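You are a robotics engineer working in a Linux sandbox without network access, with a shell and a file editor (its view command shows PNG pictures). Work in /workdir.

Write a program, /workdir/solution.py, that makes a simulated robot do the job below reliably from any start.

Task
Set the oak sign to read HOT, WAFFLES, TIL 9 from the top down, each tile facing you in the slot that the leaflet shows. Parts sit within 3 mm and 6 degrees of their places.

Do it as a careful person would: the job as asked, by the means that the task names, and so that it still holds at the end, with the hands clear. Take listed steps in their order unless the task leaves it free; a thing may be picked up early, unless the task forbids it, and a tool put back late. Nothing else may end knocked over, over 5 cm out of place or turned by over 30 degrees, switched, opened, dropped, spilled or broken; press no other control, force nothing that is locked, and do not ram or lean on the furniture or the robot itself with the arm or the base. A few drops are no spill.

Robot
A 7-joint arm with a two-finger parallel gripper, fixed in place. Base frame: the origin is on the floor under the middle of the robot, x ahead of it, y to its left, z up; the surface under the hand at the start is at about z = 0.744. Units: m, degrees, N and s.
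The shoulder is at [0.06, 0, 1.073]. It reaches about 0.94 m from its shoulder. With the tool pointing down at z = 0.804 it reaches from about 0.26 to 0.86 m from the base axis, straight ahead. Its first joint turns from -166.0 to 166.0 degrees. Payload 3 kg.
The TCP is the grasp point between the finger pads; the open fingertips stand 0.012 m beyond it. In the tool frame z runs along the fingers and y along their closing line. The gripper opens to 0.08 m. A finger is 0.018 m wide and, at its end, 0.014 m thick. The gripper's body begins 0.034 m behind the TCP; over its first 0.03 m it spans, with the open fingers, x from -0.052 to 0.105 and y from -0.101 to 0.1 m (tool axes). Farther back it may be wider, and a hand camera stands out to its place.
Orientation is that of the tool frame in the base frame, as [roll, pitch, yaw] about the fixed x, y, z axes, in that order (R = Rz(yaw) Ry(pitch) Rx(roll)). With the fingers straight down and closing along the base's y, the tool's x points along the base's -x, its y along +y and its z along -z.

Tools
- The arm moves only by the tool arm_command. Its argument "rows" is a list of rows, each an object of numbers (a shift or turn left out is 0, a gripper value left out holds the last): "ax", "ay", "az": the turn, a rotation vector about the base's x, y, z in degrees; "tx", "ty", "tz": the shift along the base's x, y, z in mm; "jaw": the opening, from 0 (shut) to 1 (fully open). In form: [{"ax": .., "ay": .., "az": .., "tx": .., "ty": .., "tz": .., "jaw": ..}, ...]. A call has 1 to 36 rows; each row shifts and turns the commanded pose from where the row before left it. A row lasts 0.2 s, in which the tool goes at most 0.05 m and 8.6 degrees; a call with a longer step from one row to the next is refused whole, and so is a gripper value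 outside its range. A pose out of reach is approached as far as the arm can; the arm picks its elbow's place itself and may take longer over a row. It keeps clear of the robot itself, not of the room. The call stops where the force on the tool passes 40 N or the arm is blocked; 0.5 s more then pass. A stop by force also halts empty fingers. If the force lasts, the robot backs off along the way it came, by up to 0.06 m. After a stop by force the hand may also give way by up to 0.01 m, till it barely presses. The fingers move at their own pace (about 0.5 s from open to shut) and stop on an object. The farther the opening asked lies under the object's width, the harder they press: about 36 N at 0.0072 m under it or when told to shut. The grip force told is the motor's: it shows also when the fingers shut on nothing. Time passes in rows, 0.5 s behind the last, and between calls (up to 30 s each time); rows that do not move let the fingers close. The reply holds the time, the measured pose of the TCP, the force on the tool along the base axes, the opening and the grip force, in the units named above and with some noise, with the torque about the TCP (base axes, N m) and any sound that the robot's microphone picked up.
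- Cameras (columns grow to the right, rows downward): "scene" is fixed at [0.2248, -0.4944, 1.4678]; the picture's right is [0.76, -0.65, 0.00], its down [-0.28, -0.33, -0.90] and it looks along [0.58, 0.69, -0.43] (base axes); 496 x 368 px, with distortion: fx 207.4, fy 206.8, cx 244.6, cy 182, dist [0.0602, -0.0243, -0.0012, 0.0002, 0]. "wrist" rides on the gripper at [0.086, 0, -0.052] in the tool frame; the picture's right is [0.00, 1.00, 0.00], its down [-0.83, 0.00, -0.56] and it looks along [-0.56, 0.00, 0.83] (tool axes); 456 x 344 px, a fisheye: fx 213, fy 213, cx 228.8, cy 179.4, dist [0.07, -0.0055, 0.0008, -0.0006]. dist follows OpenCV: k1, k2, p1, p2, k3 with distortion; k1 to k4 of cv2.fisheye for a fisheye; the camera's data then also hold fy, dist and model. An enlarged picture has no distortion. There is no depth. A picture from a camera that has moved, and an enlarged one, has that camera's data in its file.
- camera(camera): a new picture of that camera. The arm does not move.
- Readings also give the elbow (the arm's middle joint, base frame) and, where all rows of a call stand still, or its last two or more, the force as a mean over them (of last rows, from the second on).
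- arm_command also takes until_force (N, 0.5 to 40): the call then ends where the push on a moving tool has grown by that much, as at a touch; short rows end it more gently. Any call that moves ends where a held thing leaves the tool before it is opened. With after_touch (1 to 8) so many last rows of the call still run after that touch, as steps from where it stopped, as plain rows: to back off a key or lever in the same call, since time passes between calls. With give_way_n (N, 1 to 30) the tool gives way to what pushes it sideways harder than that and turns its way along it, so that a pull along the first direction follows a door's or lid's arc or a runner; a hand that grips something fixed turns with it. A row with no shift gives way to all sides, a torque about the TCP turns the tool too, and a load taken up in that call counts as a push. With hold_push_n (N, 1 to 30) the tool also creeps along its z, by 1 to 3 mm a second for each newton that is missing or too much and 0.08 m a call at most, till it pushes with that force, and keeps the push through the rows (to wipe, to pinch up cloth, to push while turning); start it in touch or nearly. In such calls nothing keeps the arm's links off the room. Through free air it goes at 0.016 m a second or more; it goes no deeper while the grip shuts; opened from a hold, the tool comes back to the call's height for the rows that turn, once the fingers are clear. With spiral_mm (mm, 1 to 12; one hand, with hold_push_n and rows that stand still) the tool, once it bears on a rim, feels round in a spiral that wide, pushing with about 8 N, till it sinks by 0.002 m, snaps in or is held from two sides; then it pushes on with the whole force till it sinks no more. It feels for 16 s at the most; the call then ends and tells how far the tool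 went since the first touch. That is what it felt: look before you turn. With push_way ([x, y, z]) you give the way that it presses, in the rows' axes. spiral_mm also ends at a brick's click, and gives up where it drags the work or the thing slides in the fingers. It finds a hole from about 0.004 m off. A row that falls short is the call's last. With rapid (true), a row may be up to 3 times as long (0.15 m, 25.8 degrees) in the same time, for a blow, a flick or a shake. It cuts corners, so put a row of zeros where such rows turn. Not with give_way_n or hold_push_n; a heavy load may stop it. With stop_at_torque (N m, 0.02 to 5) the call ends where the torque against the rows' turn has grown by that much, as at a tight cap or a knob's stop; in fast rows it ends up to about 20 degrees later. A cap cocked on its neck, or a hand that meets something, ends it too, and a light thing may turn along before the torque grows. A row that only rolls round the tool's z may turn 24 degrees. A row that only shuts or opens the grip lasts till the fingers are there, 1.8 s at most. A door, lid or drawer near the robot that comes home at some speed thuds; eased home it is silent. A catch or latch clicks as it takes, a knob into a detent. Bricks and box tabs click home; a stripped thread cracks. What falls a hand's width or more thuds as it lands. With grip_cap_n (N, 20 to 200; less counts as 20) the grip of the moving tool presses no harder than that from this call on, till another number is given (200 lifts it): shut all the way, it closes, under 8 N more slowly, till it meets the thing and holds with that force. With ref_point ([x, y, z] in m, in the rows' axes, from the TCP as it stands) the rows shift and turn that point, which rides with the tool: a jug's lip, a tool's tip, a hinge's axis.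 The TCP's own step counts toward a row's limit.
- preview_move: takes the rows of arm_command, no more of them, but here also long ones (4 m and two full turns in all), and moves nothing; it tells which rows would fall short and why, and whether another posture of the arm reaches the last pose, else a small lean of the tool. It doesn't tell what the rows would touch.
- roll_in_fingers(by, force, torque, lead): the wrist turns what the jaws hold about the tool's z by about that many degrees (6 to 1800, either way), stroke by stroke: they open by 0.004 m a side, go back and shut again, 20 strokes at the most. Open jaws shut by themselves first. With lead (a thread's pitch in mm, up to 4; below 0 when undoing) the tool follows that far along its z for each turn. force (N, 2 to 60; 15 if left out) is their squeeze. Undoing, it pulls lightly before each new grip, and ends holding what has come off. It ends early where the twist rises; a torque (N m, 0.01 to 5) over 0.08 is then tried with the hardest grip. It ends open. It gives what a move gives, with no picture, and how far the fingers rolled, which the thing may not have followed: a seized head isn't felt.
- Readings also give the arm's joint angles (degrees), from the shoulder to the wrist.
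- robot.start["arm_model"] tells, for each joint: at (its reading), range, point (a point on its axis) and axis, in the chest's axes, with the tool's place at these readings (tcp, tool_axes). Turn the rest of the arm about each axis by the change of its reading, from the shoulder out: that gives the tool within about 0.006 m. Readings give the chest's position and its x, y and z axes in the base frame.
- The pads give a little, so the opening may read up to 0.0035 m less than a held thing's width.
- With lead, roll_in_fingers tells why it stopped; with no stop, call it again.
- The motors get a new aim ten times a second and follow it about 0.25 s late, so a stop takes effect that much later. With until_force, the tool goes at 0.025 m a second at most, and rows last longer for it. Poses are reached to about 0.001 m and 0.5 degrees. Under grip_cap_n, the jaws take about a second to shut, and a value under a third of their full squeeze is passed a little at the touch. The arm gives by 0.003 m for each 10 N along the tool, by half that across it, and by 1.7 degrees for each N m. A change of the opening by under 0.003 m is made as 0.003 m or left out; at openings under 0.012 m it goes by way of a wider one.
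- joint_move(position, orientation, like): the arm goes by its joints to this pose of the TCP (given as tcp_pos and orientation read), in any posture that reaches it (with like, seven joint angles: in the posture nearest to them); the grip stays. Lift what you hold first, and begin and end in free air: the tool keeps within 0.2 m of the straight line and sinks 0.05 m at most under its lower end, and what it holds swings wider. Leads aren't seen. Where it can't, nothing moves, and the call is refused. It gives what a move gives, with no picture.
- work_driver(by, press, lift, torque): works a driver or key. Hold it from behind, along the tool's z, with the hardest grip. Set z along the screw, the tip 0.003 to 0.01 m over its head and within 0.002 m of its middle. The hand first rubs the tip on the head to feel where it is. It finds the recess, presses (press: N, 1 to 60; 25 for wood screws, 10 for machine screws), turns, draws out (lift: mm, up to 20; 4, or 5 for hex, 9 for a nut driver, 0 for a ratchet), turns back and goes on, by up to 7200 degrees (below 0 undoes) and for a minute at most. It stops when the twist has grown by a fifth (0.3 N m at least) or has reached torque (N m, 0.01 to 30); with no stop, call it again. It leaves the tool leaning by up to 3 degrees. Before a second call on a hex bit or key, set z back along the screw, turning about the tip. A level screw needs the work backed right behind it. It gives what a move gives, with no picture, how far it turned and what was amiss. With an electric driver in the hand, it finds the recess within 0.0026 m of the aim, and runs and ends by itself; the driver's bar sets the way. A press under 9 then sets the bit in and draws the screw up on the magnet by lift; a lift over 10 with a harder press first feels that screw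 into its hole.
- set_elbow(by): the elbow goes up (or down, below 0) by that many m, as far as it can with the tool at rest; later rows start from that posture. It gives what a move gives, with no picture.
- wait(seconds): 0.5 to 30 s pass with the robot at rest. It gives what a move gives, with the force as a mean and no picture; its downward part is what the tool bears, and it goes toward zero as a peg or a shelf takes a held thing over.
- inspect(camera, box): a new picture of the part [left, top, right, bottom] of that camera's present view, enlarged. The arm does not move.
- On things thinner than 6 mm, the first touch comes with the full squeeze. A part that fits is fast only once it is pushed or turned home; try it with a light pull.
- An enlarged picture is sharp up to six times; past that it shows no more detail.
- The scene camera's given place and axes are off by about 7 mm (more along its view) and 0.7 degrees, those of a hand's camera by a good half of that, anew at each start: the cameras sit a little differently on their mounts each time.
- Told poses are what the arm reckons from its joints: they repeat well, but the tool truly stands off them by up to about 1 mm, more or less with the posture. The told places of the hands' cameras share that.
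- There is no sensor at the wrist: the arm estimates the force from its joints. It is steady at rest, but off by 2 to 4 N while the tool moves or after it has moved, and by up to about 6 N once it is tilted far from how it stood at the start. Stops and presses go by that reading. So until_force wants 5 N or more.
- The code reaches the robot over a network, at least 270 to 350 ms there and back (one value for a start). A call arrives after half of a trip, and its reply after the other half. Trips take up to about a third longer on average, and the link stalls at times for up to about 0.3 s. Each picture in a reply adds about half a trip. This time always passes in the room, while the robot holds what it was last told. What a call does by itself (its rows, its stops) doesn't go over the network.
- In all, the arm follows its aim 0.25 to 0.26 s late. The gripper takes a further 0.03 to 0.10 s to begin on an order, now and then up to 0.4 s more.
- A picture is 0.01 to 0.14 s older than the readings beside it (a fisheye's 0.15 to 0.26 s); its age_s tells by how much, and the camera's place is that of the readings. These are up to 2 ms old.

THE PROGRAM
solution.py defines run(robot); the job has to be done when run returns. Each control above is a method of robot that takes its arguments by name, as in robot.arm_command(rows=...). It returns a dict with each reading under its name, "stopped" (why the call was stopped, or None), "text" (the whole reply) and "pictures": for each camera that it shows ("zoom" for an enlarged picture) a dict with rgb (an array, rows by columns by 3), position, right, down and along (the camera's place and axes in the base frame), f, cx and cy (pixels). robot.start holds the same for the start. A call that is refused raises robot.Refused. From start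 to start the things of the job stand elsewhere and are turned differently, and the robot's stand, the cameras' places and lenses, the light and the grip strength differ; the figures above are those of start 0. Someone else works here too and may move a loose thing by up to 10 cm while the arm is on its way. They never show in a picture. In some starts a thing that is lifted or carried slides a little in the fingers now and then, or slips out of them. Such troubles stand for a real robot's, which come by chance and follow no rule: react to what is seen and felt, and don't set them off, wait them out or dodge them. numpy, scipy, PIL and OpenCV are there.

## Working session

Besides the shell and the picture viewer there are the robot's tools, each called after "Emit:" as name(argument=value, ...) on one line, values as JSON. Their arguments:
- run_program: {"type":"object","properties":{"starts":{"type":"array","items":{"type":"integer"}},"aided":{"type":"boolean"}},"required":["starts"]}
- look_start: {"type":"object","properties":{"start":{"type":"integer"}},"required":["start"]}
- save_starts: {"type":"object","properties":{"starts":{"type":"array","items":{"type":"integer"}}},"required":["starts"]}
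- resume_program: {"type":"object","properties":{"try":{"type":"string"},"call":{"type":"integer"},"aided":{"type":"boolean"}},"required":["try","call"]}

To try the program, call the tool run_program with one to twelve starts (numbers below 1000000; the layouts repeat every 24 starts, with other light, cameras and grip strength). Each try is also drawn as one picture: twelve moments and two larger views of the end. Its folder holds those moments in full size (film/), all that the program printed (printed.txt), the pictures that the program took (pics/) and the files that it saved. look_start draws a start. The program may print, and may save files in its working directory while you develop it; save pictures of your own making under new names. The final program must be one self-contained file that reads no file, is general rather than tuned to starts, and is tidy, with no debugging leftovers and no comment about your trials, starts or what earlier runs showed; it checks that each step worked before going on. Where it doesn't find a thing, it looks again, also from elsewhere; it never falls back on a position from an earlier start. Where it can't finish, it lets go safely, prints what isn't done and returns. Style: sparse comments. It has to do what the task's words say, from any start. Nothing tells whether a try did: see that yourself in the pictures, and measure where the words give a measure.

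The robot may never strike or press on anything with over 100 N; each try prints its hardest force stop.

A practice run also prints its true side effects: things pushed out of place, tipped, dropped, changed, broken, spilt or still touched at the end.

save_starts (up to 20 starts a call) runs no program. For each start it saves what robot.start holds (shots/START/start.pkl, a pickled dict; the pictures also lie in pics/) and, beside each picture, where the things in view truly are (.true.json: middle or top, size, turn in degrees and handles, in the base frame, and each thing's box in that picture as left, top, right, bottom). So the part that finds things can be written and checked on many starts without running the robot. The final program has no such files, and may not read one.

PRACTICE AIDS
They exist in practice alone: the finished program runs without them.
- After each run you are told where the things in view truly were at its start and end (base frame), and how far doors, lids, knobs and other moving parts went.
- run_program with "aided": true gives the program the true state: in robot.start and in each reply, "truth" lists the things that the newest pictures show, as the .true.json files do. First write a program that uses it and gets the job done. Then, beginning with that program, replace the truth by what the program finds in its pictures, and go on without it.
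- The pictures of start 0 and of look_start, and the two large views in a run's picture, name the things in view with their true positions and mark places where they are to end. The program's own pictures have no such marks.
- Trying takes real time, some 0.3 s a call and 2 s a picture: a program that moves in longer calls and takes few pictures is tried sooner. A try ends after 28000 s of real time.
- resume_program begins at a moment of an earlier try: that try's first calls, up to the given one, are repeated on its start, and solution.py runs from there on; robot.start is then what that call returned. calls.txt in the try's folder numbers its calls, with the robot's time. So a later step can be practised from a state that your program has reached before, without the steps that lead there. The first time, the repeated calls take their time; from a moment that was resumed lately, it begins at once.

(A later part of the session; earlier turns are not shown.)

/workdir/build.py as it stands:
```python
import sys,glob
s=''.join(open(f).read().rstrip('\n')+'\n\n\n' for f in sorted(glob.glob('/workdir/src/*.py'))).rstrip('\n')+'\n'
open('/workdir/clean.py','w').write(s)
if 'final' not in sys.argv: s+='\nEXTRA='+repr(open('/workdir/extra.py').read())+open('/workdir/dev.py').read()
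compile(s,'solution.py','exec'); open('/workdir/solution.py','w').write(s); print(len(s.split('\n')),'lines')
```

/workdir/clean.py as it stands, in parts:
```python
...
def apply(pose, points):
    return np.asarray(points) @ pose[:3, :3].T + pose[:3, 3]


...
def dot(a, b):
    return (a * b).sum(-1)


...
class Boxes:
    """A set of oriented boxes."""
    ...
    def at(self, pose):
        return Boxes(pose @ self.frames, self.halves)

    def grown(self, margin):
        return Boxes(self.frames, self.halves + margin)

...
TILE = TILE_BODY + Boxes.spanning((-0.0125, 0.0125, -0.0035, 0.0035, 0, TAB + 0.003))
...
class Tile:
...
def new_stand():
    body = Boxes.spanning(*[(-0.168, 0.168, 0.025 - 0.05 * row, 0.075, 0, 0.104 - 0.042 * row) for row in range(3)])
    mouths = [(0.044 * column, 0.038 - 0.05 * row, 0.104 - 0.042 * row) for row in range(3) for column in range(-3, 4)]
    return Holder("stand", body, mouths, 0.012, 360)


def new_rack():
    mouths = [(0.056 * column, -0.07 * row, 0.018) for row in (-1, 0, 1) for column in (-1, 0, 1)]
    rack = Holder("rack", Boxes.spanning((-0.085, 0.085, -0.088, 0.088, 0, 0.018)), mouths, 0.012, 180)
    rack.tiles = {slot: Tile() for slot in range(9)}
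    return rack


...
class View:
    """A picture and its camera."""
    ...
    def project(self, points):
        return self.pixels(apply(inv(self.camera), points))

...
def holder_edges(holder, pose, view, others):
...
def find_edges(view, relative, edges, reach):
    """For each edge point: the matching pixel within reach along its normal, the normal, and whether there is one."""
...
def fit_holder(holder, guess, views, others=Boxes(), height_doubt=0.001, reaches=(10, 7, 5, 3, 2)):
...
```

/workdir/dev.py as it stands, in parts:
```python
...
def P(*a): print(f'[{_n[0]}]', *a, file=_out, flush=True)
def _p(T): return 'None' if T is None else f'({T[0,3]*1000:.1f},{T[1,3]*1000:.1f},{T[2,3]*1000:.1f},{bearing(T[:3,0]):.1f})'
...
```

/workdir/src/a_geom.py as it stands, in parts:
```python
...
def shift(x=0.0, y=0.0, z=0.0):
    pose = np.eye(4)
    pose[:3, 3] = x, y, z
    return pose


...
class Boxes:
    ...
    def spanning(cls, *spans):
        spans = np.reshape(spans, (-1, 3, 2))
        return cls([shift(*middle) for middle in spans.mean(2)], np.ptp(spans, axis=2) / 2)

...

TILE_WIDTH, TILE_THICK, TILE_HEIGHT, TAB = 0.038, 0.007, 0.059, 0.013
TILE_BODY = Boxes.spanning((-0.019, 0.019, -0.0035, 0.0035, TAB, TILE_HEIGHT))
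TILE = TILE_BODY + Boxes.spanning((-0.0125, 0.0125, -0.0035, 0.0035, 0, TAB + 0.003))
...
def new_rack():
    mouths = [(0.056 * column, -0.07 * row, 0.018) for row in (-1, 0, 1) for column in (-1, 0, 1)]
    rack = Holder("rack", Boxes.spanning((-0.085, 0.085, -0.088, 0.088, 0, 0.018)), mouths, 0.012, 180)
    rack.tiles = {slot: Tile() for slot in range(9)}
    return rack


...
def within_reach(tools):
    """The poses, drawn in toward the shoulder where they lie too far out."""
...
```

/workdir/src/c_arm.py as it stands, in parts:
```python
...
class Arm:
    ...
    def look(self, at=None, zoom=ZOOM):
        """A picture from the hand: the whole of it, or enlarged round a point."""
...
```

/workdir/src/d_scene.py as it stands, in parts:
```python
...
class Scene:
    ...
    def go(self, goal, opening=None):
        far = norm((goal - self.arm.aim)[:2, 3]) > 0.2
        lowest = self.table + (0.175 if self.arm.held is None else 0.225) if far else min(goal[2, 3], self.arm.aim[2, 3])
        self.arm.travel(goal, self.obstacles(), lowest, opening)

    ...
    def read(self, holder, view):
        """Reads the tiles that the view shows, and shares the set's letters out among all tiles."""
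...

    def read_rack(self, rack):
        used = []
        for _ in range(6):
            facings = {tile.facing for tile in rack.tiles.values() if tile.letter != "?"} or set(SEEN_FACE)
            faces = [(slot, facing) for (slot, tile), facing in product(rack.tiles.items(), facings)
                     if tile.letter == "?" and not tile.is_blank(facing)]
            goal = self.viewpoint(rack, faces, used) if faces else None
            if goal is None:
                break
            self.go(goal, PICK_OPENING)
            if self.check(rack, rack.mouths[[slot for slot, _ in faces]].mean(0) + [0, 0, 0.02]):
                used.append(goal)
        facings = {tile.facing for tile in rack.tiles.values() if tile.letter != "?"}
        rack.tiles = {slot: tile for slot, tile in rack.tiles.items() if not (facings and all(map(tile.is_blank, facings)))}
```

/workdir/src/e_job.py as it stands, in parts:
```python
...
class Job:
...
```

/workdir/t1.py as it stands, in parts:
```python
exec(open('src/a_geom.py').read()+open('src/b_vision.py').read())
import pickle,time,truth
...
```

View /workdir/runs/010_start9/film.png

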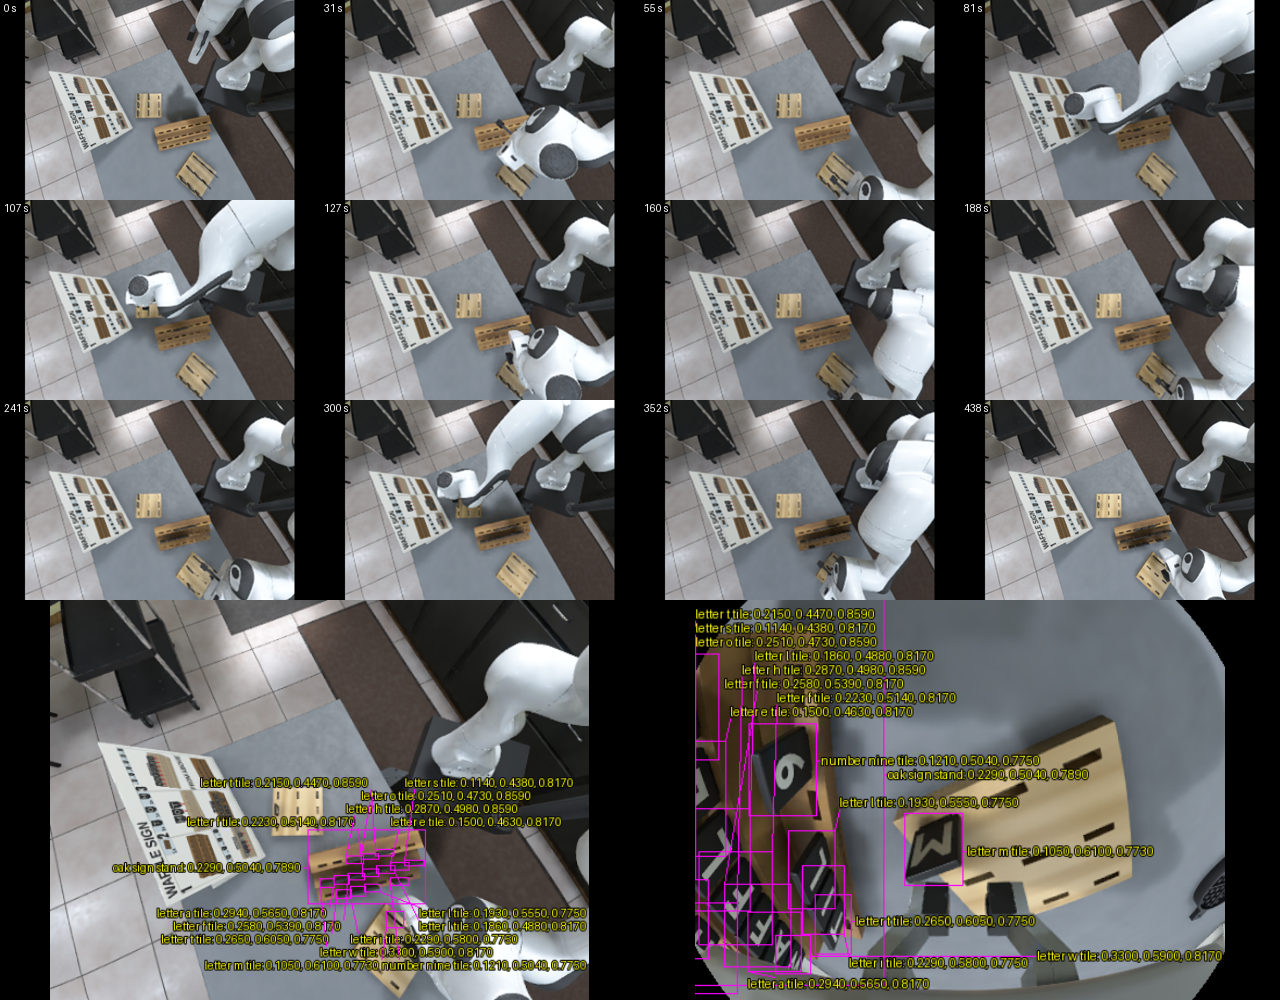

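```bash
cd /workdir && cat > lg.py <<'E'
from clean import *
import clean,pickle,glob,time
from PIL import Image
np.set_printoptions(precision=2,suppress=True,linewidth=200)
def load(run,s):
    L=pickle.load(open(f'/workdir/runs/{run:03d}_start{s}/log.pkl','rb')); return {e[0]:e for e in L}
def view(e):
    n,name,who,r,st=e
    c,p=list(r['pictures'].items())[0]; p=dict(p,rgb=cv2.imdecode(p['rgb'],-1)); v=View(p)
    if c=='wrist' or (c=='zoom' and p['position'][2]<1.27):
        v.tool=v.camera@inv(st['told']); v.camera=v.tool@st['mount']; v.opening=st['opening']
        if st['held'] is not None: v.held=TILE.at(st['held']).grown(.001)
    return v
def holders(e):
    out=[]
    for name,pose,tiles in e[4]['holders']:
        h=new_stand() if name=='stand' else new_rack(); h.pose=h.home=pose; h.tiles={k:Tile(*t) for k,t in tiles.items()}; out.append(h)
    return out
def draw(v,pts=None,k=2,gain=1,col=None):
    im=cv2.resize(np.uint8(255*(np.asarray(v.picture['rgb'])/255)**(1/gain)),None,fx=k,fy=k,interpolation=cv2.INTER_CUBIC)
    if pts is not None:
        for i,p in enumerate(v.project(pts)): cv2.circle(im,tuple(np.rint((p+.5)*k-.5).astype(int).tolist()),1,(0,255,0) if col is None or col[i] else (255,0,0),-1)
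    return im
def mont(ims,n,out):
    h=max(i.shape[0] for i in ims); w=max(i.shape[1] for i in ims); M=np.zeros((h*((len(ims)+n-1)//n),w*n,3),np.uint8)
    for k,i in enumerate(ims): M[k//n*h:k//n*h+i.shape[0],k%n*w:k%n*w+i.shape[1]]=i
    Image.fromarray(M).save('/workdir/pics/'+out)
def overlay(e,hi,k=1.6):
    v=view(e); h=holders(e)[hi]; pose,f=fit_holder(h,h.pose,[v],height_doubt=.0002); E=holder_edges(h,pose,v,Boxes())
    px,nm,ok=find_edges(v,inv(v.camera)@pose,E,2); ok&=abs(dot(px-v.project(apply(pose,E[:,:3])),nm))<1.2
    return draw(v,apply(pose,E[:,:3]),k,1.3,ok)
E
python - <<'E'
from lg import *
L=load(10,9)
mont([overlay(L[24],1),overlay(L[170],0),draw(view(L[29]),None,1.6,1.5),draw(view(L[114]),None,1.6,1.5)],2,'o1.png')
E
```

```text
(no output)
```

View /workdir/pics/o1.png

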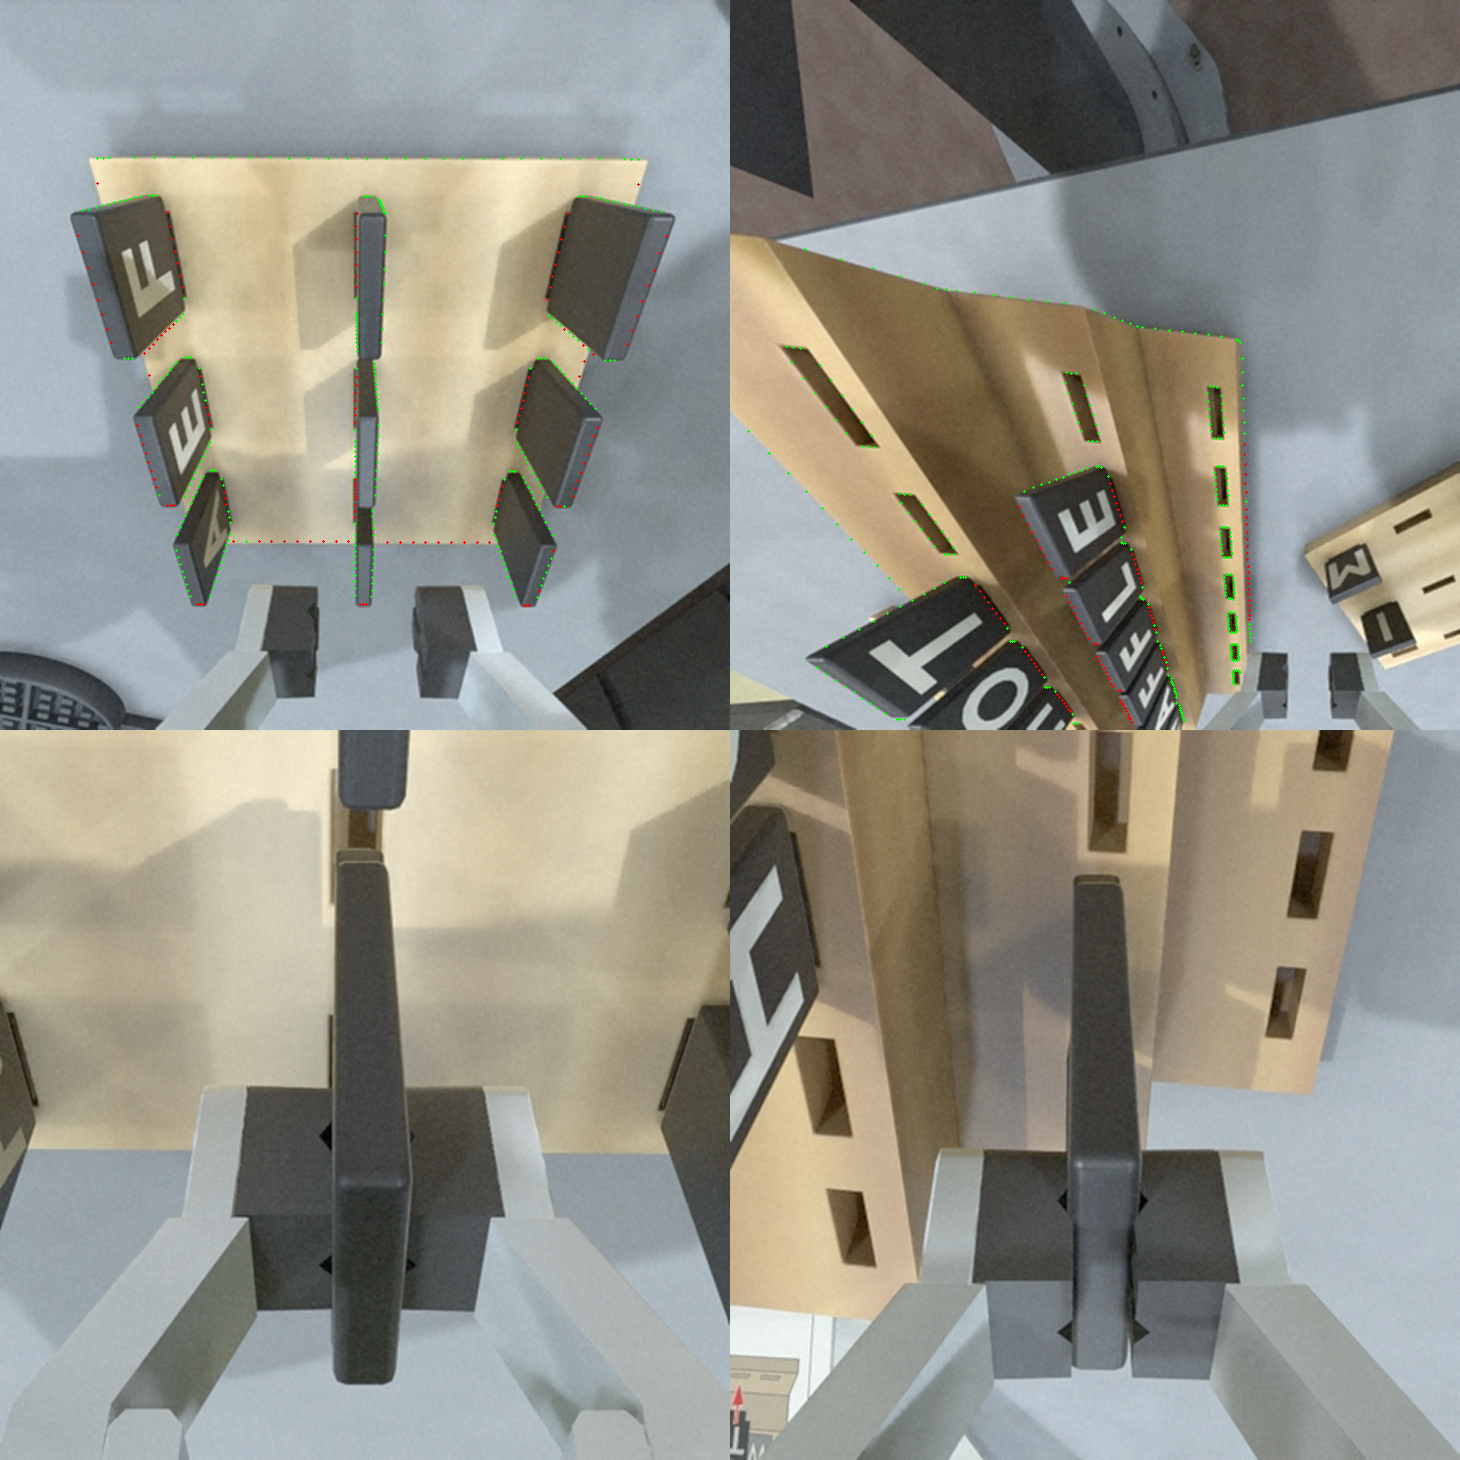

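```bash
cd /workdir && cat > t4.py <<'E'
from lg import *
data=[]
for s in (1,9):
    L=load(10,s)
    for n,e in L.items():
        if e[1]=='inspect' and 'check' in e[2]:
            v=view(e); H=holders(e); k=int(np.argmin([norm(h.pose[:2,3]-v.tool[:2,3]) for h in H]))
            if 'pick' in e[2] or 'read_rack' in e[2]:
                k=1+int(np.argmin([norm(h.pose[:2,3]-v.tool[:2,3]) for h in H[1:]])); H[k].pose=H[k].pose.copy(); H[k].pose[2,3]=e[4]['table']; data.append((v,H[k]))
print(len(data))
def score(hx=85,hy=88,hz=18,foot=6,tab=13,top=59,px=56,py=70,w=19,t=3.5):
    clean.TILE_BODY=Boxes.spanning(np.array((-w,w,-t,t,tab,top))/1000); o=[]
    for v,h in data[::2]:
        h.body=Boxes.spanning(np.array((-hx,hx,-hy,hy,0,hz))/1000); h.mouths=np.array([(px*c,-py*r,hz) for r in(-1,0,1) for c in(-1,0,1)])/1000; h.depth=(hz-foot)/1000
        o.append(fit_holder(h,h.pose,[v],height_doubt=1e-6,reaches=(5,3,2))[1].share)
    return round(float(np.mean(o)),3)
b=dict(hx=85,hy=88,hz=18,foot=6,tab=13,top=59,w=19)
for it in range(2):
  for k,st in (('hz',1),('hx',.5),('hy',.5),('tab',.5),('top',.5),('w',.25)):
    o={b[k]+d*st:score(**{**b,k:b[k]+d*st}) for d in range(-4,3)}; b[k]=max(o,key=o.get)
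    if it: print(k,o)
print(b)
E
python t4.py
```

```text
27
hz {14: 0.72, 15: 0.737, 16: 0.777, 17: 0.869, 18: 0.901, 19: 0.933, 20: 0.844}
hx {83.0: 0.837, 83.5: 0.854, 84.0: 0.91, 84.5: 0.938, 85.0: 0.933, 85.5: 0.901, 86.0: 0.838}
hy {86.0: 0.85, 86.5: 0.859, 87.0: 0.892, 87.5: 0.932, 88.0: 0.938, 88.5: 0.919, 89.0: 0.865}
tab {9.0: 0.939, 9.5: 0.939, 10.0: 0.939, 10.5: 0.939, 11.0: 0.938, 11.5: 0.938, 12.0: 0.873}
top {57.0: 0.849, 57.5: 0.869, 58.0: 0.905, 58.5: 0.936, 59.0: 0.939, 59.5: 0.933, 60.0: 0.906}
w {17.75: 0.864, 18.0: 0.896, 18.25: 0.923, 18.5: 0.94, 18.75: 0.939, 19.0: 0.927, 19.25: 0.869}
{'hx': 84.5, 'hy': 88.0, 'hz': 19, 'foot': 6, 'tab': 9.0, 'top': 59.0, 'w': 18.5}
```

```bash
cd /workdir && python - <<'E'
s=open('src/a_geom.py').read()
s=s.replace('0.038, 0.007, 0.059, 0.013','0.038, 0.007, 0.059, 0.011').replace('-0.07 * row, 0.018)','-0.07 * row, 0.0188)').replace('(-0.085, 0.085, -0.088, 0.088, 0, 0.018)), mouths, 0.012','(-0.0847, 0.0847, -0.088, 0.088, 0, 0.0188)), mouths, 0.0128').replace('(-0.019, 0.019, -0.0035, 0.0035, TAB','(-0.0188, 0.0188, -0.0035, 0.0035, TAB')
open('src/a_geom.py','w').write(s)
E
cat > extra.py <<'E'
_cg = Job.check_grip
def _cg2(s):
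    r = _cg(s); a = s.arm; T = [t for t in _log[-1][3].get('truth', []) if 'tile' in t['name']]
    if T and a.held is not None:
        m = a.pose @ a.held @ shift(z=.0295); t = min(T, key=lambda t: norm(t['centre'] - m[:3, 3]))
        P('  inhand', t['name'], apply(inv(m), t['centre']) * 1000, 'tilt', t['tilt'], round(np.degrees(np.arccos(min(1, m[2, 2]))), 1), 'w', a.opening)
    return r
Job.check_grip = _cg2
_pl = Job.place
def _pl2(s, t, h, k):
    try: return _pl(s, t, h, k)
    except Trouble:
        if s.arm.opening > .003: raise
        s.arm.held = None; del s.wanted[k]; P('DROPPED at', _p(s.arm.pose))
        s.scene.go(within_reach(shift(z=.08) @ s.arm.pose)[0], .08); s.arm.look(); s.arm.robot.camera(camera='scene')
Job.place = _pl2
Job.verify = lambda s, k: None
E
python build.py
```

```text
1122 lines
```

Emit:
run_program(starts=[13,25,33,37,49,57,61,73,81,85], aided=true)

```text
start 13: the program ran to its end; ended at 374 s after 222 calls; force stops 0; side effects: none; picture: runs/011_start13/film.png
truly, at the start (base frame, m): oak sign stand middle [0.522, 0.325, 0.798], turned -105.0 degrees; letter a tile middle [0.261, 0.635, 0.782], turned -12.0 degrees; letter e tile middle [0.315, 0.623, 0.782], turned -12.0 degrees; letter f tile middle [0.37, 0.611, 0.782], turned -12.0 degrees; letter f tile middle [0.246, 0.566, 0.782], turned -12.0 degrees; letter h tile middle [0.3, 0.555, 0.782], turned -12.0 degrees; letter i tile middle [0.355, 0.543, 0.782], turned -12.0 degrees; letter l tile middle [0.231, 0.498, 0.782], turned -12.0 degrees; letter l tile middle [0.286, 0.486, 0.782], turned -12.0 degrees; letter o tile middle [0.727, 0.196, 0.782], turned -58.0 degrees; letter s tile middle [0.788, 0.101, 0.782], turned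 -58.0 degrees; letter t tile middle [0.668, 0.158, 0.782], turned -58.0 degrees; letter t tile middle [0.699, 0.111, 0.782], turned -58.0 degrees; letter w tile middle [0.729, 0.064, 0.782], turned -58.0 degrees; number nine tile middle [0.639, 0.073, 0.782], turned -58.0 degrees; letter m tile middle [0.34, 0.474, 0.782], turned -12.0 degrees
truly, at the end (base frame, m): oak sign stand middle [0.522, 0.325, 0.798], turned -105.0 degrees; letter a tile middle [0.533, 0.413, 0.826], turned -105.0 degrees; letter e tile middle [0.487, 0.243, 0.826], turned -105.0 degrees; letter f tile middle [0.51, 0.328, 0.826], turned -104.0 degrees; letter f tile middle [0.521, 0.37, 0.826], turned -105.0 degrees; letter h tile middle [0.57, 0.357, 0.868], turned -105.0 degrees; letter i tile middle [0.473, 0.383, 0.784], turned -106.0 degrees; letter l tile middle [0.462, 0.341, 0.784], turned -105.0 degrees; letter l tile middle [0.499, 0.286, 0.826], turned -105.0 degrees; letter o tile middle [0.727, 0.195, 0.782], turned -58.0 degrees; letter s tile middle [0.477, 0.201, 0.826], turned -105.0 degrees; letter t tile middle [0.484, 0.426, 0.784], turned -105.0 degrees; letter t tile middle [0.547, 0.273, 0.868], turned -105.0 degrees; letter w tile middle [0.544, 0.455, 0.826], turned -105.0 degrees; number nine tile middle [0.439, 0.256, 0.784], turned -105.0 degrees; number six tile middle [0.609, 0.121, 0.782], turned -57.0 degrees

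start 25: the program ran to its end; ended at 363 s after 226 calls; force stops 0; side effects: none; picture: runs/011_start25/film.png
truly, at the start (base frame, m): oak sign stand middle [0.316, 0.494, 0.793], turned -92.0 degrees; letter a tile middle [0.077, 0.808, 0.776], turned -31.0 degrees; letter e tile middle [0.125, 0.779, 0.776], turned -31.0 degrees; letter f tile middle [0.173, 0.75, 0.776], turned -31.0 degrees; letter f tile middle [0.041, 0.748, 0.776], turned -31.0 degrees; letter h tile middle [0.089, 0.719, 0.776], turned -31.0 degrees; letter i tile middle [0.137, 0.69, 0.776], turned -31.0 degrees; letter l tile middle [0.005, 0.688, 0.776], turned -31.0 degrees; letter l tile middle [0.053, 0.659, 0.776], turned -31.0 degrees; letter o tile middle [0.563, 0.395, 0.776], turned -44.0 degrees; letter s tile middle [0.643, 0.317, 0.776], turned -44.0 degrees; letter t tile middle [0.514, 0.345, 0.776], turned -44.0 degrees; letter t tile middle [0.554, 0.306, 0.776], turned -44.0 degrees; letter w tile middle [0.594, 0.267, 0.776], turned -44.0 degrees; number nine tile middle [0.505, 0.256, 0.776], turned -44.0 degrees; number six tile middle [0.465, 0.295, 0.776], turned -44.0 degrees
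truly, at the end (base frame, m): oak sign stand middle [0.316, 0.494, 0.793], turned -92.0 degrees; letter a tile middle [0.307, 0.582, 0.82], turned -92.0 degrees; letter e tile middle [0.301, 0.406, 0.82], turned -92.0 degrees; letter f tile middle [0.304, 0.494, 0.82], turned -92.0 degrees; letter f tile middle [0.305, 0.538, 0.82], turned -92.0 degrees; letter h tile middle [0.355, 0.536, 0.862], turned -91.0 degrees; letter i tile middle [0.255, 0.54, 0.778], turned -92.0 degrees; letter l tile middle [0.254, 0.496, 0.778], turned -92.0 degrees; letter l tile middle [0.302, 0.451, 0.82], turned -92.0 degrees; letter o tile middle [0.354, 0.492, 0.862], turned -92.0 degrees; letter s tile middle [0.299, 0.362, 0.82], turned -92.0 degrees; letter t tile middle [0.257, 0.584, 0.778], turned -92.0 degrees; letter t tile middle [0.352, 0.449, 0.862], turned -92.0 degrees; letter w tile middle [0.308, 0.626, 0.82], turned -92.0 degrees; number nine tile middle [0.251, 0.408, 0.778], turned -92.0 degrees; number six tile middle [0.464, 0.295, 0.776], turned -44.0 degrees

start 33: the program ran to its end; ended at 268 s after 136 calls; force stops 0; side effects: none; picture: runs/011_start33/film.png
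truly, at the start (base frame, m): oak sign stand middle [0.821, 0.108, 0.801], turned -10.0 degrees; letter a tile middle [0.76, -0.218, 0.784], turned 117.0 degrees; letter e tile middle [0.734, -0.168, 0.784], turned 117.0 degrees; letter f tile middle [0.709, -0.118, 0.784], turned 117.0 degrees; letter f tile middle [0.822, -0.186, 0.784], turned 117.0 degrees; letter h tile middle [0.797, -0.136, 0.784], turned 117.0 degrees; letter i tile middle [0.771, -0.087, 0.784], turned 117.0 degrees; letter l tile middle [0.885, -0.154, 0.784], turned 117.0 degrees; letter l tile middle [0.859, -0.105, 0.784], turned 117.0 degrees; letter o tile middle [0.602, 0.335, 0.784], turned 68.0 degrees; letter s tile middle [0.644, 0.439, 0.784], turned 68.0 degrees; letter t tile middle [0.667, 0.309, 0.784], turned 68.0 degrees; letter t tile middle [0.688, 0.361, 0.784], turned 68.0 degrees; letter w tile middle [0.709, 0.413, 0.784], turned 68.0 degrees; number nine tile middle [0.753, 0.335, 0.784], turned 68.0 degrees; waffle sign leaflet middle [0.405, 0.453, 0.881], turned 99.0 degrees
truly, at the end (base frame, m): oak sign stand middle [0.821, 0.108, 0.801], turned -10.0 degrees; letter a tile middle [0.732, 0.112, 0.828], turned -10.0 degrees; letter e tile middle [0.734, -0.168, 0.784], turned 117.0 degrees; letter f tile middle [0.776, 0.104, 0.828], turned -10.0 degrees; letter f tile middle [0.818, 0.097, 0.828], turned -10.0 degrees; letter h tile middle [0.784, 0.153, 0.87], turned -10.0 degrees; letter i tile middle [0.771, -0.086, 0.784], turned 117.0 degrees; letter l tile middle [0.885, -0.154, 0.784], turned 117.0 degrees; letter l tile middle [0.859, -0.105, 0.784], turned 117.0 degrees; letter o tile middle [0.828, 0.146, 0.87], turned -10.0 degrees; letter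 s tile middle [0.644, 0.439, 0.784], turned 68.0 degrees; letter t tile middle [0.871, 0.138, 0.87], turned -10.0 degrees; letter t tile middle [0.688, 0.361, 0.784], turned 68.0 degrees; letter w tile middle [0.73, 0.512, 0.752], turned -16.0 degrees; number nine tile middle [0.753, 0.335, 0.784], turned 68.0 degrees; letter m tile middle [0.834, -0.055, 0.784], turned 117.0 degrees
Not done: there is no clear way for the arm

start 37: the program ran to its end; ended at 362 s after 224 calls; force stops 0; side effects: none; picture: runs/011_start37/film.png
truly, at the start (base frame, m): oak sign stand middle [0.522, 0.325, 0.798], turned -105.0 degrees; letter a tile middle [0.26, 0.635, 0.781], turned -12.0 degrees; letter e tile middle [0.315, 0.623, 0.781], turned -12.0 degrees; letter f tile middle [0.37, 0.611, 0.781], turned -12.0 degrees; letter f tile middle [0.246, 0.566, 0.781], turned -12.0 degrees; letter h tile middle [0.3, 0.555, 0.781], turned -12.0 degrees; letter i tile middle [0.355, 0.543, 0.781], turned -12.0 degrees; letter l tile middle [0.231, 0.498, 0.781], turned -12.0 degrees; letter l tile middle [0.286, 0.486, 0.781], turned -12.0 degrees; letter o tile middle [0.727, 0.196, 0.781], turned -57.0 degrees; letter s tile middle [0.788, 0.102, 0.781], turned -57.0 degrees; letter t tile middle [0.668, 0.158, 0.781], turned -57.0 degrees; letter t tile middle [0.698, 0.111, 0.781], turned -57.0 degrees; letter w tile middle [0.729, 0.064, 0.781], turned -57.0 degrees; number nine tile middle [0.639, 0.074, 0.781], turned -57.0 degrees; letter m tile middle [0.34, 0.474, 0.781], turned -12.0 degrees
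truly, at the end (base frame, m): oak sign stand middle [0.522, 0.325, 0.798], turned -105.0 degrees; letter a tile middle [0.533, 0.413, 0.825], turned -105.0 degrees; letter e tile middle [0.488, 0.243, 0.825], turned -105.0 degrees; letter f tile middle [0.51, 0.328, 0.825], turned -105.0 degrees; letter f tile middle [0.521, 0.37, 0.825], turned -105.0 degrees; letter h tile middle [0.57, 0.358, 0.867], turned -105.0 degrees; letter i tile middle [0.473, 0.384, 0.783], turned -105.0 degrees; letter l tile middle [0.462, 0.341, 0.783], turned -105.0 degrees; letter l tile middle [0.499, 0.285, 0.825], turned -105.0 degrees; letter o tile middle [0.559, 0.315, 0.867], turned -105.0 degrees; letter s tile middle [0.477, 0.201, 0.825], turned -105.0 degrees; letter t tile middle [0.484, 0.426, 0.783], turned -105.0 degrees; letter t tile middle [0.547, 0.273, 0.867], turned -105.0 degrees; letter w tile middle [0.544, 0.456, 0.825], turned -104.0 degrees; number nine tile middle [0.439, 0.256, 0.783], turned -105.0 degrees; number six tile middle [0.609, 0.121, 0.781], turned -57.0 degrees

start 49: the program ran to its end; ended at 367 s after 226 calls; force stops 0; side effects: none; picture: runs/011_start49/film.png
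truly, at the start (base frame, m): oak sign stand middle [0.494, -0.316, 0.801], turned 178.0 degrees; letter a tile middle [0.808, -0.077, 0.784], turned -121.0 degrees; letter e tile middle [0.779, -0.125, 0.784], turned -121.0 degrees; letter f tile middle [0.75, -0.173, 0.784], turned -121.0 degrees; letter f tile middle [0.748, -0.041, 0.784], turned -121.0 degrees; letter h tile middle [0.719, -0.089, 0.784], turned -121.0 degrees; letter i tile middle [0.69, -0.137, 0.784], turned -121.0 degrees; letter l tile middle [0.688, -0.005, 0.784], turned -121.0 degrees; letter l tile middle [0.659, -0.053, 0.784], turned -121.0 degrees; letter o tile middle [0.395, -0.563, 0.784], turned -134.0 degrees; letter s tile middle [0.317, -0.643, 0.784], turned -134.0 degrees; letter t tile middle [0.345, -0.514, 0.784], turned -134.0 degrees; letter t tile middle [0.306, -0.554, 0.784], turned -134.0 degrees; letter w tile middle [0.267, -0.594, 0.784], turned -134.0 degrees; number nine tile middle [0.256, -0.505, 0.784], turned -134.0 degrees; letter m tile middle [0.63, -0.101, 0.784], turned -121.0 degrees
truly, at the end (base frame, m): oak sign stand middle [0.494, -0.316, 0.801], turned 178.0 degrees; letter a tile middle [0.582, -0.307, 0.828], turned 178.0 degrees; letter e tile middle [0.406, -0.301, 0.828], turned 178.0 degrees; letter f tile middle [0.494, -0.304, 0.828], turned 178.0 degrees; letter f tile middle [0.539, -0.305, 0.828], turned 178.0 degrees; letter h tile middle [0.536, -0.355, 0.87], turned 178.0 degrees; letter i tile middle [0.54, -0.255, 0.786], turned 178.0 degrees; letter l tile middle [0.496, -0.254, 0.786], turned 178.0 degrees; letter l tile middle [0.451, -0.302, 0.828], turned 178.0 degrees; letter o tile middle [0.493, -0.354, 0.87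], turned 178.0 degrees; letter s tile middle [0.362, -0.299, 0.828], turned 178.0 degrees; letter t tile middle [0.584, -0.257, 0.786], turned 178.0 degrees; letter t tile middle [0.449, -0.352, 0.87], turned 178.0 degrees; letter w tile middle [0.626, -0.308, 0.828], turned 178.0 degrees; number nine tile middle [0.408, -0.251, 0.786], turned 178.0 degrees; number six tile middle [0.295, -0.465, 0.784], turned -135.0 degrees

start 57: the program ran to its end; ended at 44 s after 18 calls; force stops 0; side effects: none; picture: runs/011_start57/film.png
truly, at the start (base frame, m): oak sign stand middle [0.411, 0.39, 0.793], turned 170.0 degrees; letter a tile middle [0.472, 0.717, 0.776], turned -63.0 degrees; letter e tile middle [0.497, 0.667, 0.776], turned -63.0 degrees; letter f tile middle [0.523, 0.617, 0.776], turned -63.0 degrees; letter f tile middle [0.409, 0.685, 0.776], turned -63.0 degrees; letter h tile middle [0.435, 0.635, 0.776], turned -63.0 degrees; letter i tile middle [0.46, 0.585, 0.776], turned -63.0 degrees; letter l tile middle [0.347, 0.653, 0.776], turned -63.0 degrees; letter l tile middle [0.372, 0.603, 0.776], turned -63.0 degrees; letter o tile middle [0.629, 0.163, 0.776], turned -112.0 degrees; letter s tile middle [0.587, 0.059, 0.776], turned -112.0 degrees; letter t tile middle [0.564, 0.189, 0.776], turned -112.0 degrees; letter t tile middle [0.543, 0.137, 0.776], turned -112.0 degrees; letter w tile middle [0.522, 0.085, 0.776], turned -112.0 degrees; number nine tile middle [0.479, 0.164, 0.776], turned -112.0 degrees; number six tile middle [0.499, 0.215, 0.776], turned -112.0 degrees
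truly, at the end (base frame, m): oak sign stand middle [0.411, 0.39, 0.793], turned 170.0 degrees; letter a tile middle [0.472, 0.717, 0.776], turned -63.0 degrees; letter e tile middle [0.497, 0.667, 0.776], turned -63.0 degrees; letter f tile middle [0.523, 0.617, 0.776], turned -63.0 degrees; letter f tile middle [0.409, 0.685, 0.776], turned -63.0 degrees; letter h tile middle [0.435, 0.635, 0.776], turned -63.0 degrees; letter i tile middle [0.46, 0.585, 0.776], turned -63.0 degrees; letter l tile middle [0.347, 0.653, 0.776], turned -63.0 degrees; letter l tile middle [0.372, 0.603, 0.776], turned -63.0 degrees; letter o tile middle [0.629, 0.163, 0.776], turned -112.0 degrees; letter s tile middle [0.587, 0.059, 0.776], turned -112.0 degrees; letter t tile middle [0.564, 0.189, 0.776], turned -112.0 degrees; letter t tile middle [0.543, 0.137, 0.776], turned -112.0 degrees; letter w tile middle [0.522, 0.085, 0.776], turned -112.0 degrees; number nine tile middle [0.479, 0.164, 0.776], turned -112.0 degrees
Not done: the stand does not look as it should

start 61: the program ran to its end; ended at 382 s after 224 calls; force stops 0; side effects: none; picture: runs/011_start61/film.png
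truly, at the start (base frame, m): oak sign stand middle [0.522, 0.325, 0.797], turned -105.0 degrees; letter a tile middle [0.261, 0.635, 0.78], turned -12.0 degrees; letter e tile middle [0.315, 0.623, 0.78], turned -12.0 degrees; letter f tile middle [0.37, 0.611, 0.78], turned -12.0 degrees; letter f tile middle [0.246, 0.566, 0.78], turned -12.0 degrees; letter h tile middle [0.3, 0.555, 0.78], turned -12.0 degrees; letter i tile middle [0.355, 0.543, 0.78], turned -12.0 degrees; letter l tile middle [0.231, 0.498, 0.78], turned -12.0 degrees; letter l tile middle [0.286, 0.486, 0.78], turned -12.0 degrees; letter o tile middle [0.727, 0.196, 0.78], turned -58.0 degrees; letter s tile middle [0.788, 0.101, 0.78], turned -58.0 degrees; letter t tile middle [0.668, 0.158, 0.78], turned -58.0 degrees; letter t tile middle [0.699, 0.111, 0.78], turned -58.0 degrees; letter w tile middle [0.729, 0.064, 0.78], turned -58.0 degrees; number nine tile middle [0.639, 0.073, 0.78], turned -58.0 degrees; number six tile middle [0.609, 0.121, 0.78], turned -58.0 degrees
truly, at the end (base frame, m): oak sign stand middle [0.522, 0.325, 0.797], turned -105.0 degrees; letter a tile middle [0.533, 0.414, 0.824], turned -105.0 degrees; letter e tile middle [0.487, 0.243, 0.824], turned -105.0 degrees; letter f tile middle [0.51, 0.328, 0.824], turned -105.0 degrees; letter f tile middle [0.521, 0.371, 0.824], turned -105.0 degrees; letter h tile middle [0.57, 0.358, 0.866], turned -106.0 degrees; letter i tile middle [0.473, 0.383, 0.782], turned -105.0 degrees; letter l tile middle [0.462, 0.341, 0.782], turned -105.0 degrees; letter l tile middle [0.499, 0.286, 0.824], turned -105.0 degrees; letter o tile middle [0.559, 0.316, 0.866], turned -105.0 degrees; letter s tile middle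 [0.476, 0.2, 0.824], turned -105.0 degrees; letter t tile middle [0.485, 0.426, 0.782], turned -105.0 degrees; letter t tile middle [0.547, 0.273, 0.866], turned -105.0 degrees; letter w tile middle [0.544, 0.456, 0.824], turned -105.0 degrees; number nine tile middle [0.439, 0.256, 0.782], turned -105.0 degrees; number six tile middle [0.609, 0.121, 0.78], turned -58.0 degrees

start 73: the program ran to its end; ended at 366 s after 225 calls; force stops 0; side effects: none; picture: runs/011_start73/film.png
truly, at the start (base frame, m): oak sign stand middle [0.316, 0.494, 0.796], turned -92.0 degrees; letter a tile middle [0.077, 0.808, 0.779], turned -31.0 degrees; letter e tile middle [0.125, 0.779, 0.779], turned -31.0 degrees; letter f tile middle [0.173, 0.75, 0.779], turned -31.0 degrees; letter f tile middle [0.041, 0.748, 0.779], turned -31.0 degrees; letter h tile middle [0.089, 0.719, 0.779], turned -31.0 degrees; letter i tile middle [0.137, 0.69, 0.779], turned -31.0 degrees; letter l tile middle [0.005, 0.688, 0.779], turned -31.0 degrees; letter l tile middle [0.053, 0.659, 0.779], turned -31.0 degrees; letter o tile middle [0.563, 0.395, 0.779], turned -44.0 degrees; letter s tile middle [0.643, 0.317, 0.779], turned -44.0 degrees; letter t tile middle [0.514, 0.345, 0.779], turned -44.0 degrees; letter t tile middle [0.554, 0.306, 0.779], turned -44.0 degrees; letter w tile middle [0.594, 0.267, 0.779], turned -44.0 degrees; number nine tile middle [0.505, 0.256, 0.779], turned -44.0 degrees; letter m tile middle [0.101, 0.63, 0.779], turned -31.0 degrees
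truly, at the end (base frame, m): oak sign stand middle [0.316, 0.494, 0.796], turned -92.0 degrees; letter a tile middle [0.307, 0.582, 0.823], turned -92.0 degrees; letter e tile middle [0.071, 0.784, 0.765], turned -131.0 degrees; letter f tile middle [0.304, 0.494, 0.823], turned -92.0 degrees; letter f tile middle [0.305, 0.538, 0.823], turned -92.0 degrees; letter h tile middle [0.355, 0.537, 0.865], turned -92.0 degrees; letter i tile middle [0.255, 0.54, 0.781], turned -92.0 degrees; letter l tile middle [0.254, 0.496, 0.781], turned -92.0 degrees; letter l tile middle [0.302, 0.451, 0.823], turned -92.0 degrees; letter o tile middle [0.354, 0.492, 0.865], turned -91.0 degrees; letter s tile middle [0.299, 0.363, 0.823], turned -92.0 degrees; letter t tile middle [0.257, 0.584, 0.781], turned -92.0 degrees; letter t tile middle [0.353, 0.449, 0.865], turned -92.0 degrees; letter w tile middle [0.308, 0.626, 0.823], turned -91.0 degrees; number nine tile middle [0.251, 0.408, 0.781], turned -92.0 degrees; number six tile middle [0.465, 0.296, 0.779], turned -44.0 degrees

start 81: the program ran to its end; ended at 280 s after 155 calls; force stops 0; side effects: none; picture: runs/011_start81/film.png
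truly, at the start (base frame, m): oak sign stand middle [0.411, 0.39, 0.786], turned 170.0 degrees; letter a tile middle [0.472, 0.716, 0.77], turned -63.0 degrees; letter e tile middle [0.497, 0.667, 0.77], turned -63.0 degrees; letter f tile middle [0.523, 0.617, 0.77], turned -63.0 degrees; letter f tile middle [0.409, 0.685, 0.77], turned -63.0 degrees; letter h tile middle [0.435, 0.635, 0.77], turned -63.0 degrees; letter i tile middle [0.46, 0.585, 0.77], turned -63.0 degrees; letter l tile middle [0.347, 0.653, 0.77], turned -63.0 degrees; letter l tile middle [0.373, 0.603, 0.77], turned -63.0 degrees; letter o tile middle [0.629, 0.163, 0.77], turned -112.0 degrees; letter s tile middle [0.587, 0.059, 0.77], turned -112.0 degrees; letter t tile middle [0.564, 0.189, 0.77], turned -112.0 degrees; letter t tile middle [0.543, 0.137, 0.77], turned -112.0 degrees; letter w tile middle [0.522, 0.085, 0.77], turned -112.0 degrees; number nine tile middle [0.479, 0.163, 0.77], turned -112.0 degrees; letter m tile middle [0.398, 0.553, 0.77], turned -63.0 degrees
truly, at the end (base frame, m): oak sign stand middle [0.411, 0.39, 0.786], turned 170.0 degrees; letter a tile middle [0.472, 0.717, 0.77], turned -63.0 degrees; letter e tile middle [0.326, 0.417, 0.814], turned 170.0 degrees; letter f tile middle [0.413, 0.402, 0.814], turned 170.0 degrees; letter f tile middle [0.456, 0.395, 0.814], turned 170.0 degrees; letter h tile middle [0.448, 0.345, 0.856], turned 170.0 degrees; letter i tile middle [0.461, 0.585, 0.77], turned -63.0 degrees; letter l tile middle [0.347, 0.653, 0.77], turned -63.0 degrees; letter l tile middle [0.369, 0.41, 0.814], turned 170.0 degrees; letter o tile middle [0.404, 0.353, 0.856], turned 170.0 degrees; letter s tile middle [0.282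, 0.425, 0.814], turned 170.0 degrees; letter t tile middle [0.564, 0.189, 0.77], turned -112.0 degrees; letter t tile middle [0.361, 0.36, 0.856], turned 171.0 degrees; letter w tile middle [0.543, 0.379, 0.814], turned 170.0 degrees; number nine tile middle [0.478, 0.163, 0.77], turned -112.0 degrees; letter m tile middle [0.398, 0.553, 0.77], turned -63.0 degrees
Not done: no tile of this row can be reached

start 85: the program ran to its end; ended at 368 s after 222 calls; force stops 0; side effects: none; picture: runs/011_start85/film.png
truly, at the start (base frame, m): oak sign stand middle [0.522, 0.325, 0.799], turned -105.0 degrees; letter a tile middle [0.261, 0.635, 0.783], turned -12.0 degrees; letter e tile middle [0.315, 0.623, 0.783], turned -12.0 degrees; letter f tile middle [0.37, 0.611, 0.783], turned -12.0 degrees; letter f tile middle [0.246, 0.566, 0.783], turned -12.0 degrees; letter h tile middle [0.3, 0.555, 0.783], turned -12.0 degrees; letter i tile middle [0.355, 0.543, 0.783], turned -12.0 degrees; letter l tile middle [0.231, 0.498, 0.783], turned -12.0 degrees; letter l tile middle [0.286, 0.486, 0.783], turned -12.0 degrees; letter o tile middle [0.727, 0.196, 0.783], turned -58.0 degrees; letter s tile middle [0.788, 0.101, 0.783], turned -58.0 degrees; letter t tile middle [0.668, 0.158, 0.783], turned -58.0 degrees; letter t tile middle [0.699, 0.111, 0.783], turned -58.0 degrees; letter w tile middle [0.729, 0.064, 0.783], turned -58.0 degrees; number nine tile middle [0.639, 0.073, 0.783], turned -58.0 degrees; number six tile middle [0.609, 0.121, 0.783], turned -58.0 degrees
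truly, at the end (base frame, m): oak sign stand middle [0.522, 0.325, 0.799], turned -105.0 degrees; letter a tile middle [0.533, 0.413, 0.827], turned -106.0 degrees; letter e tile middle [0.488, 0.244, 0.827], turned -105.0 degrees; letter f tile middle [0.51, 0.328, 0.827], turned -105.0 degrees; letter f tile middle [0.521, 0.371, 0.827], turned -105.0 degrees; letter h tile middle [0.57, 0.358, 0.869], turned -105.0 degrees; letter i tile middle [0.473, 0.384, 0.785], turned -105.0 degrees; letter l tile middle [0.462, 0.341, 0.785], turned -105.0 degrees; letter l tile middle [0.499, 0.286, 0.827], turned -105.0 degrees; letter o tile middle [0.559, 0.315, 0.869], turned -105.0 degrees; letter s tile middle [0.476, 0.201, 0.827], turned -105.0 degrees; letter t tile middle [0.484, 0.426, 0.785], turned -105.0 degrees; letter t tile middle [0.547, 0.273, 0.869], turned -105.0 degrees; letter w tile middle [0.544, 0.456, 0.827], turned -105.0 degrees; number nine tile middle [0.439, 0.256, 0.785], turned -105.0 degrees; number six tile middle [0.609, 0.121, 0.783], turned -58.0 degrees
```

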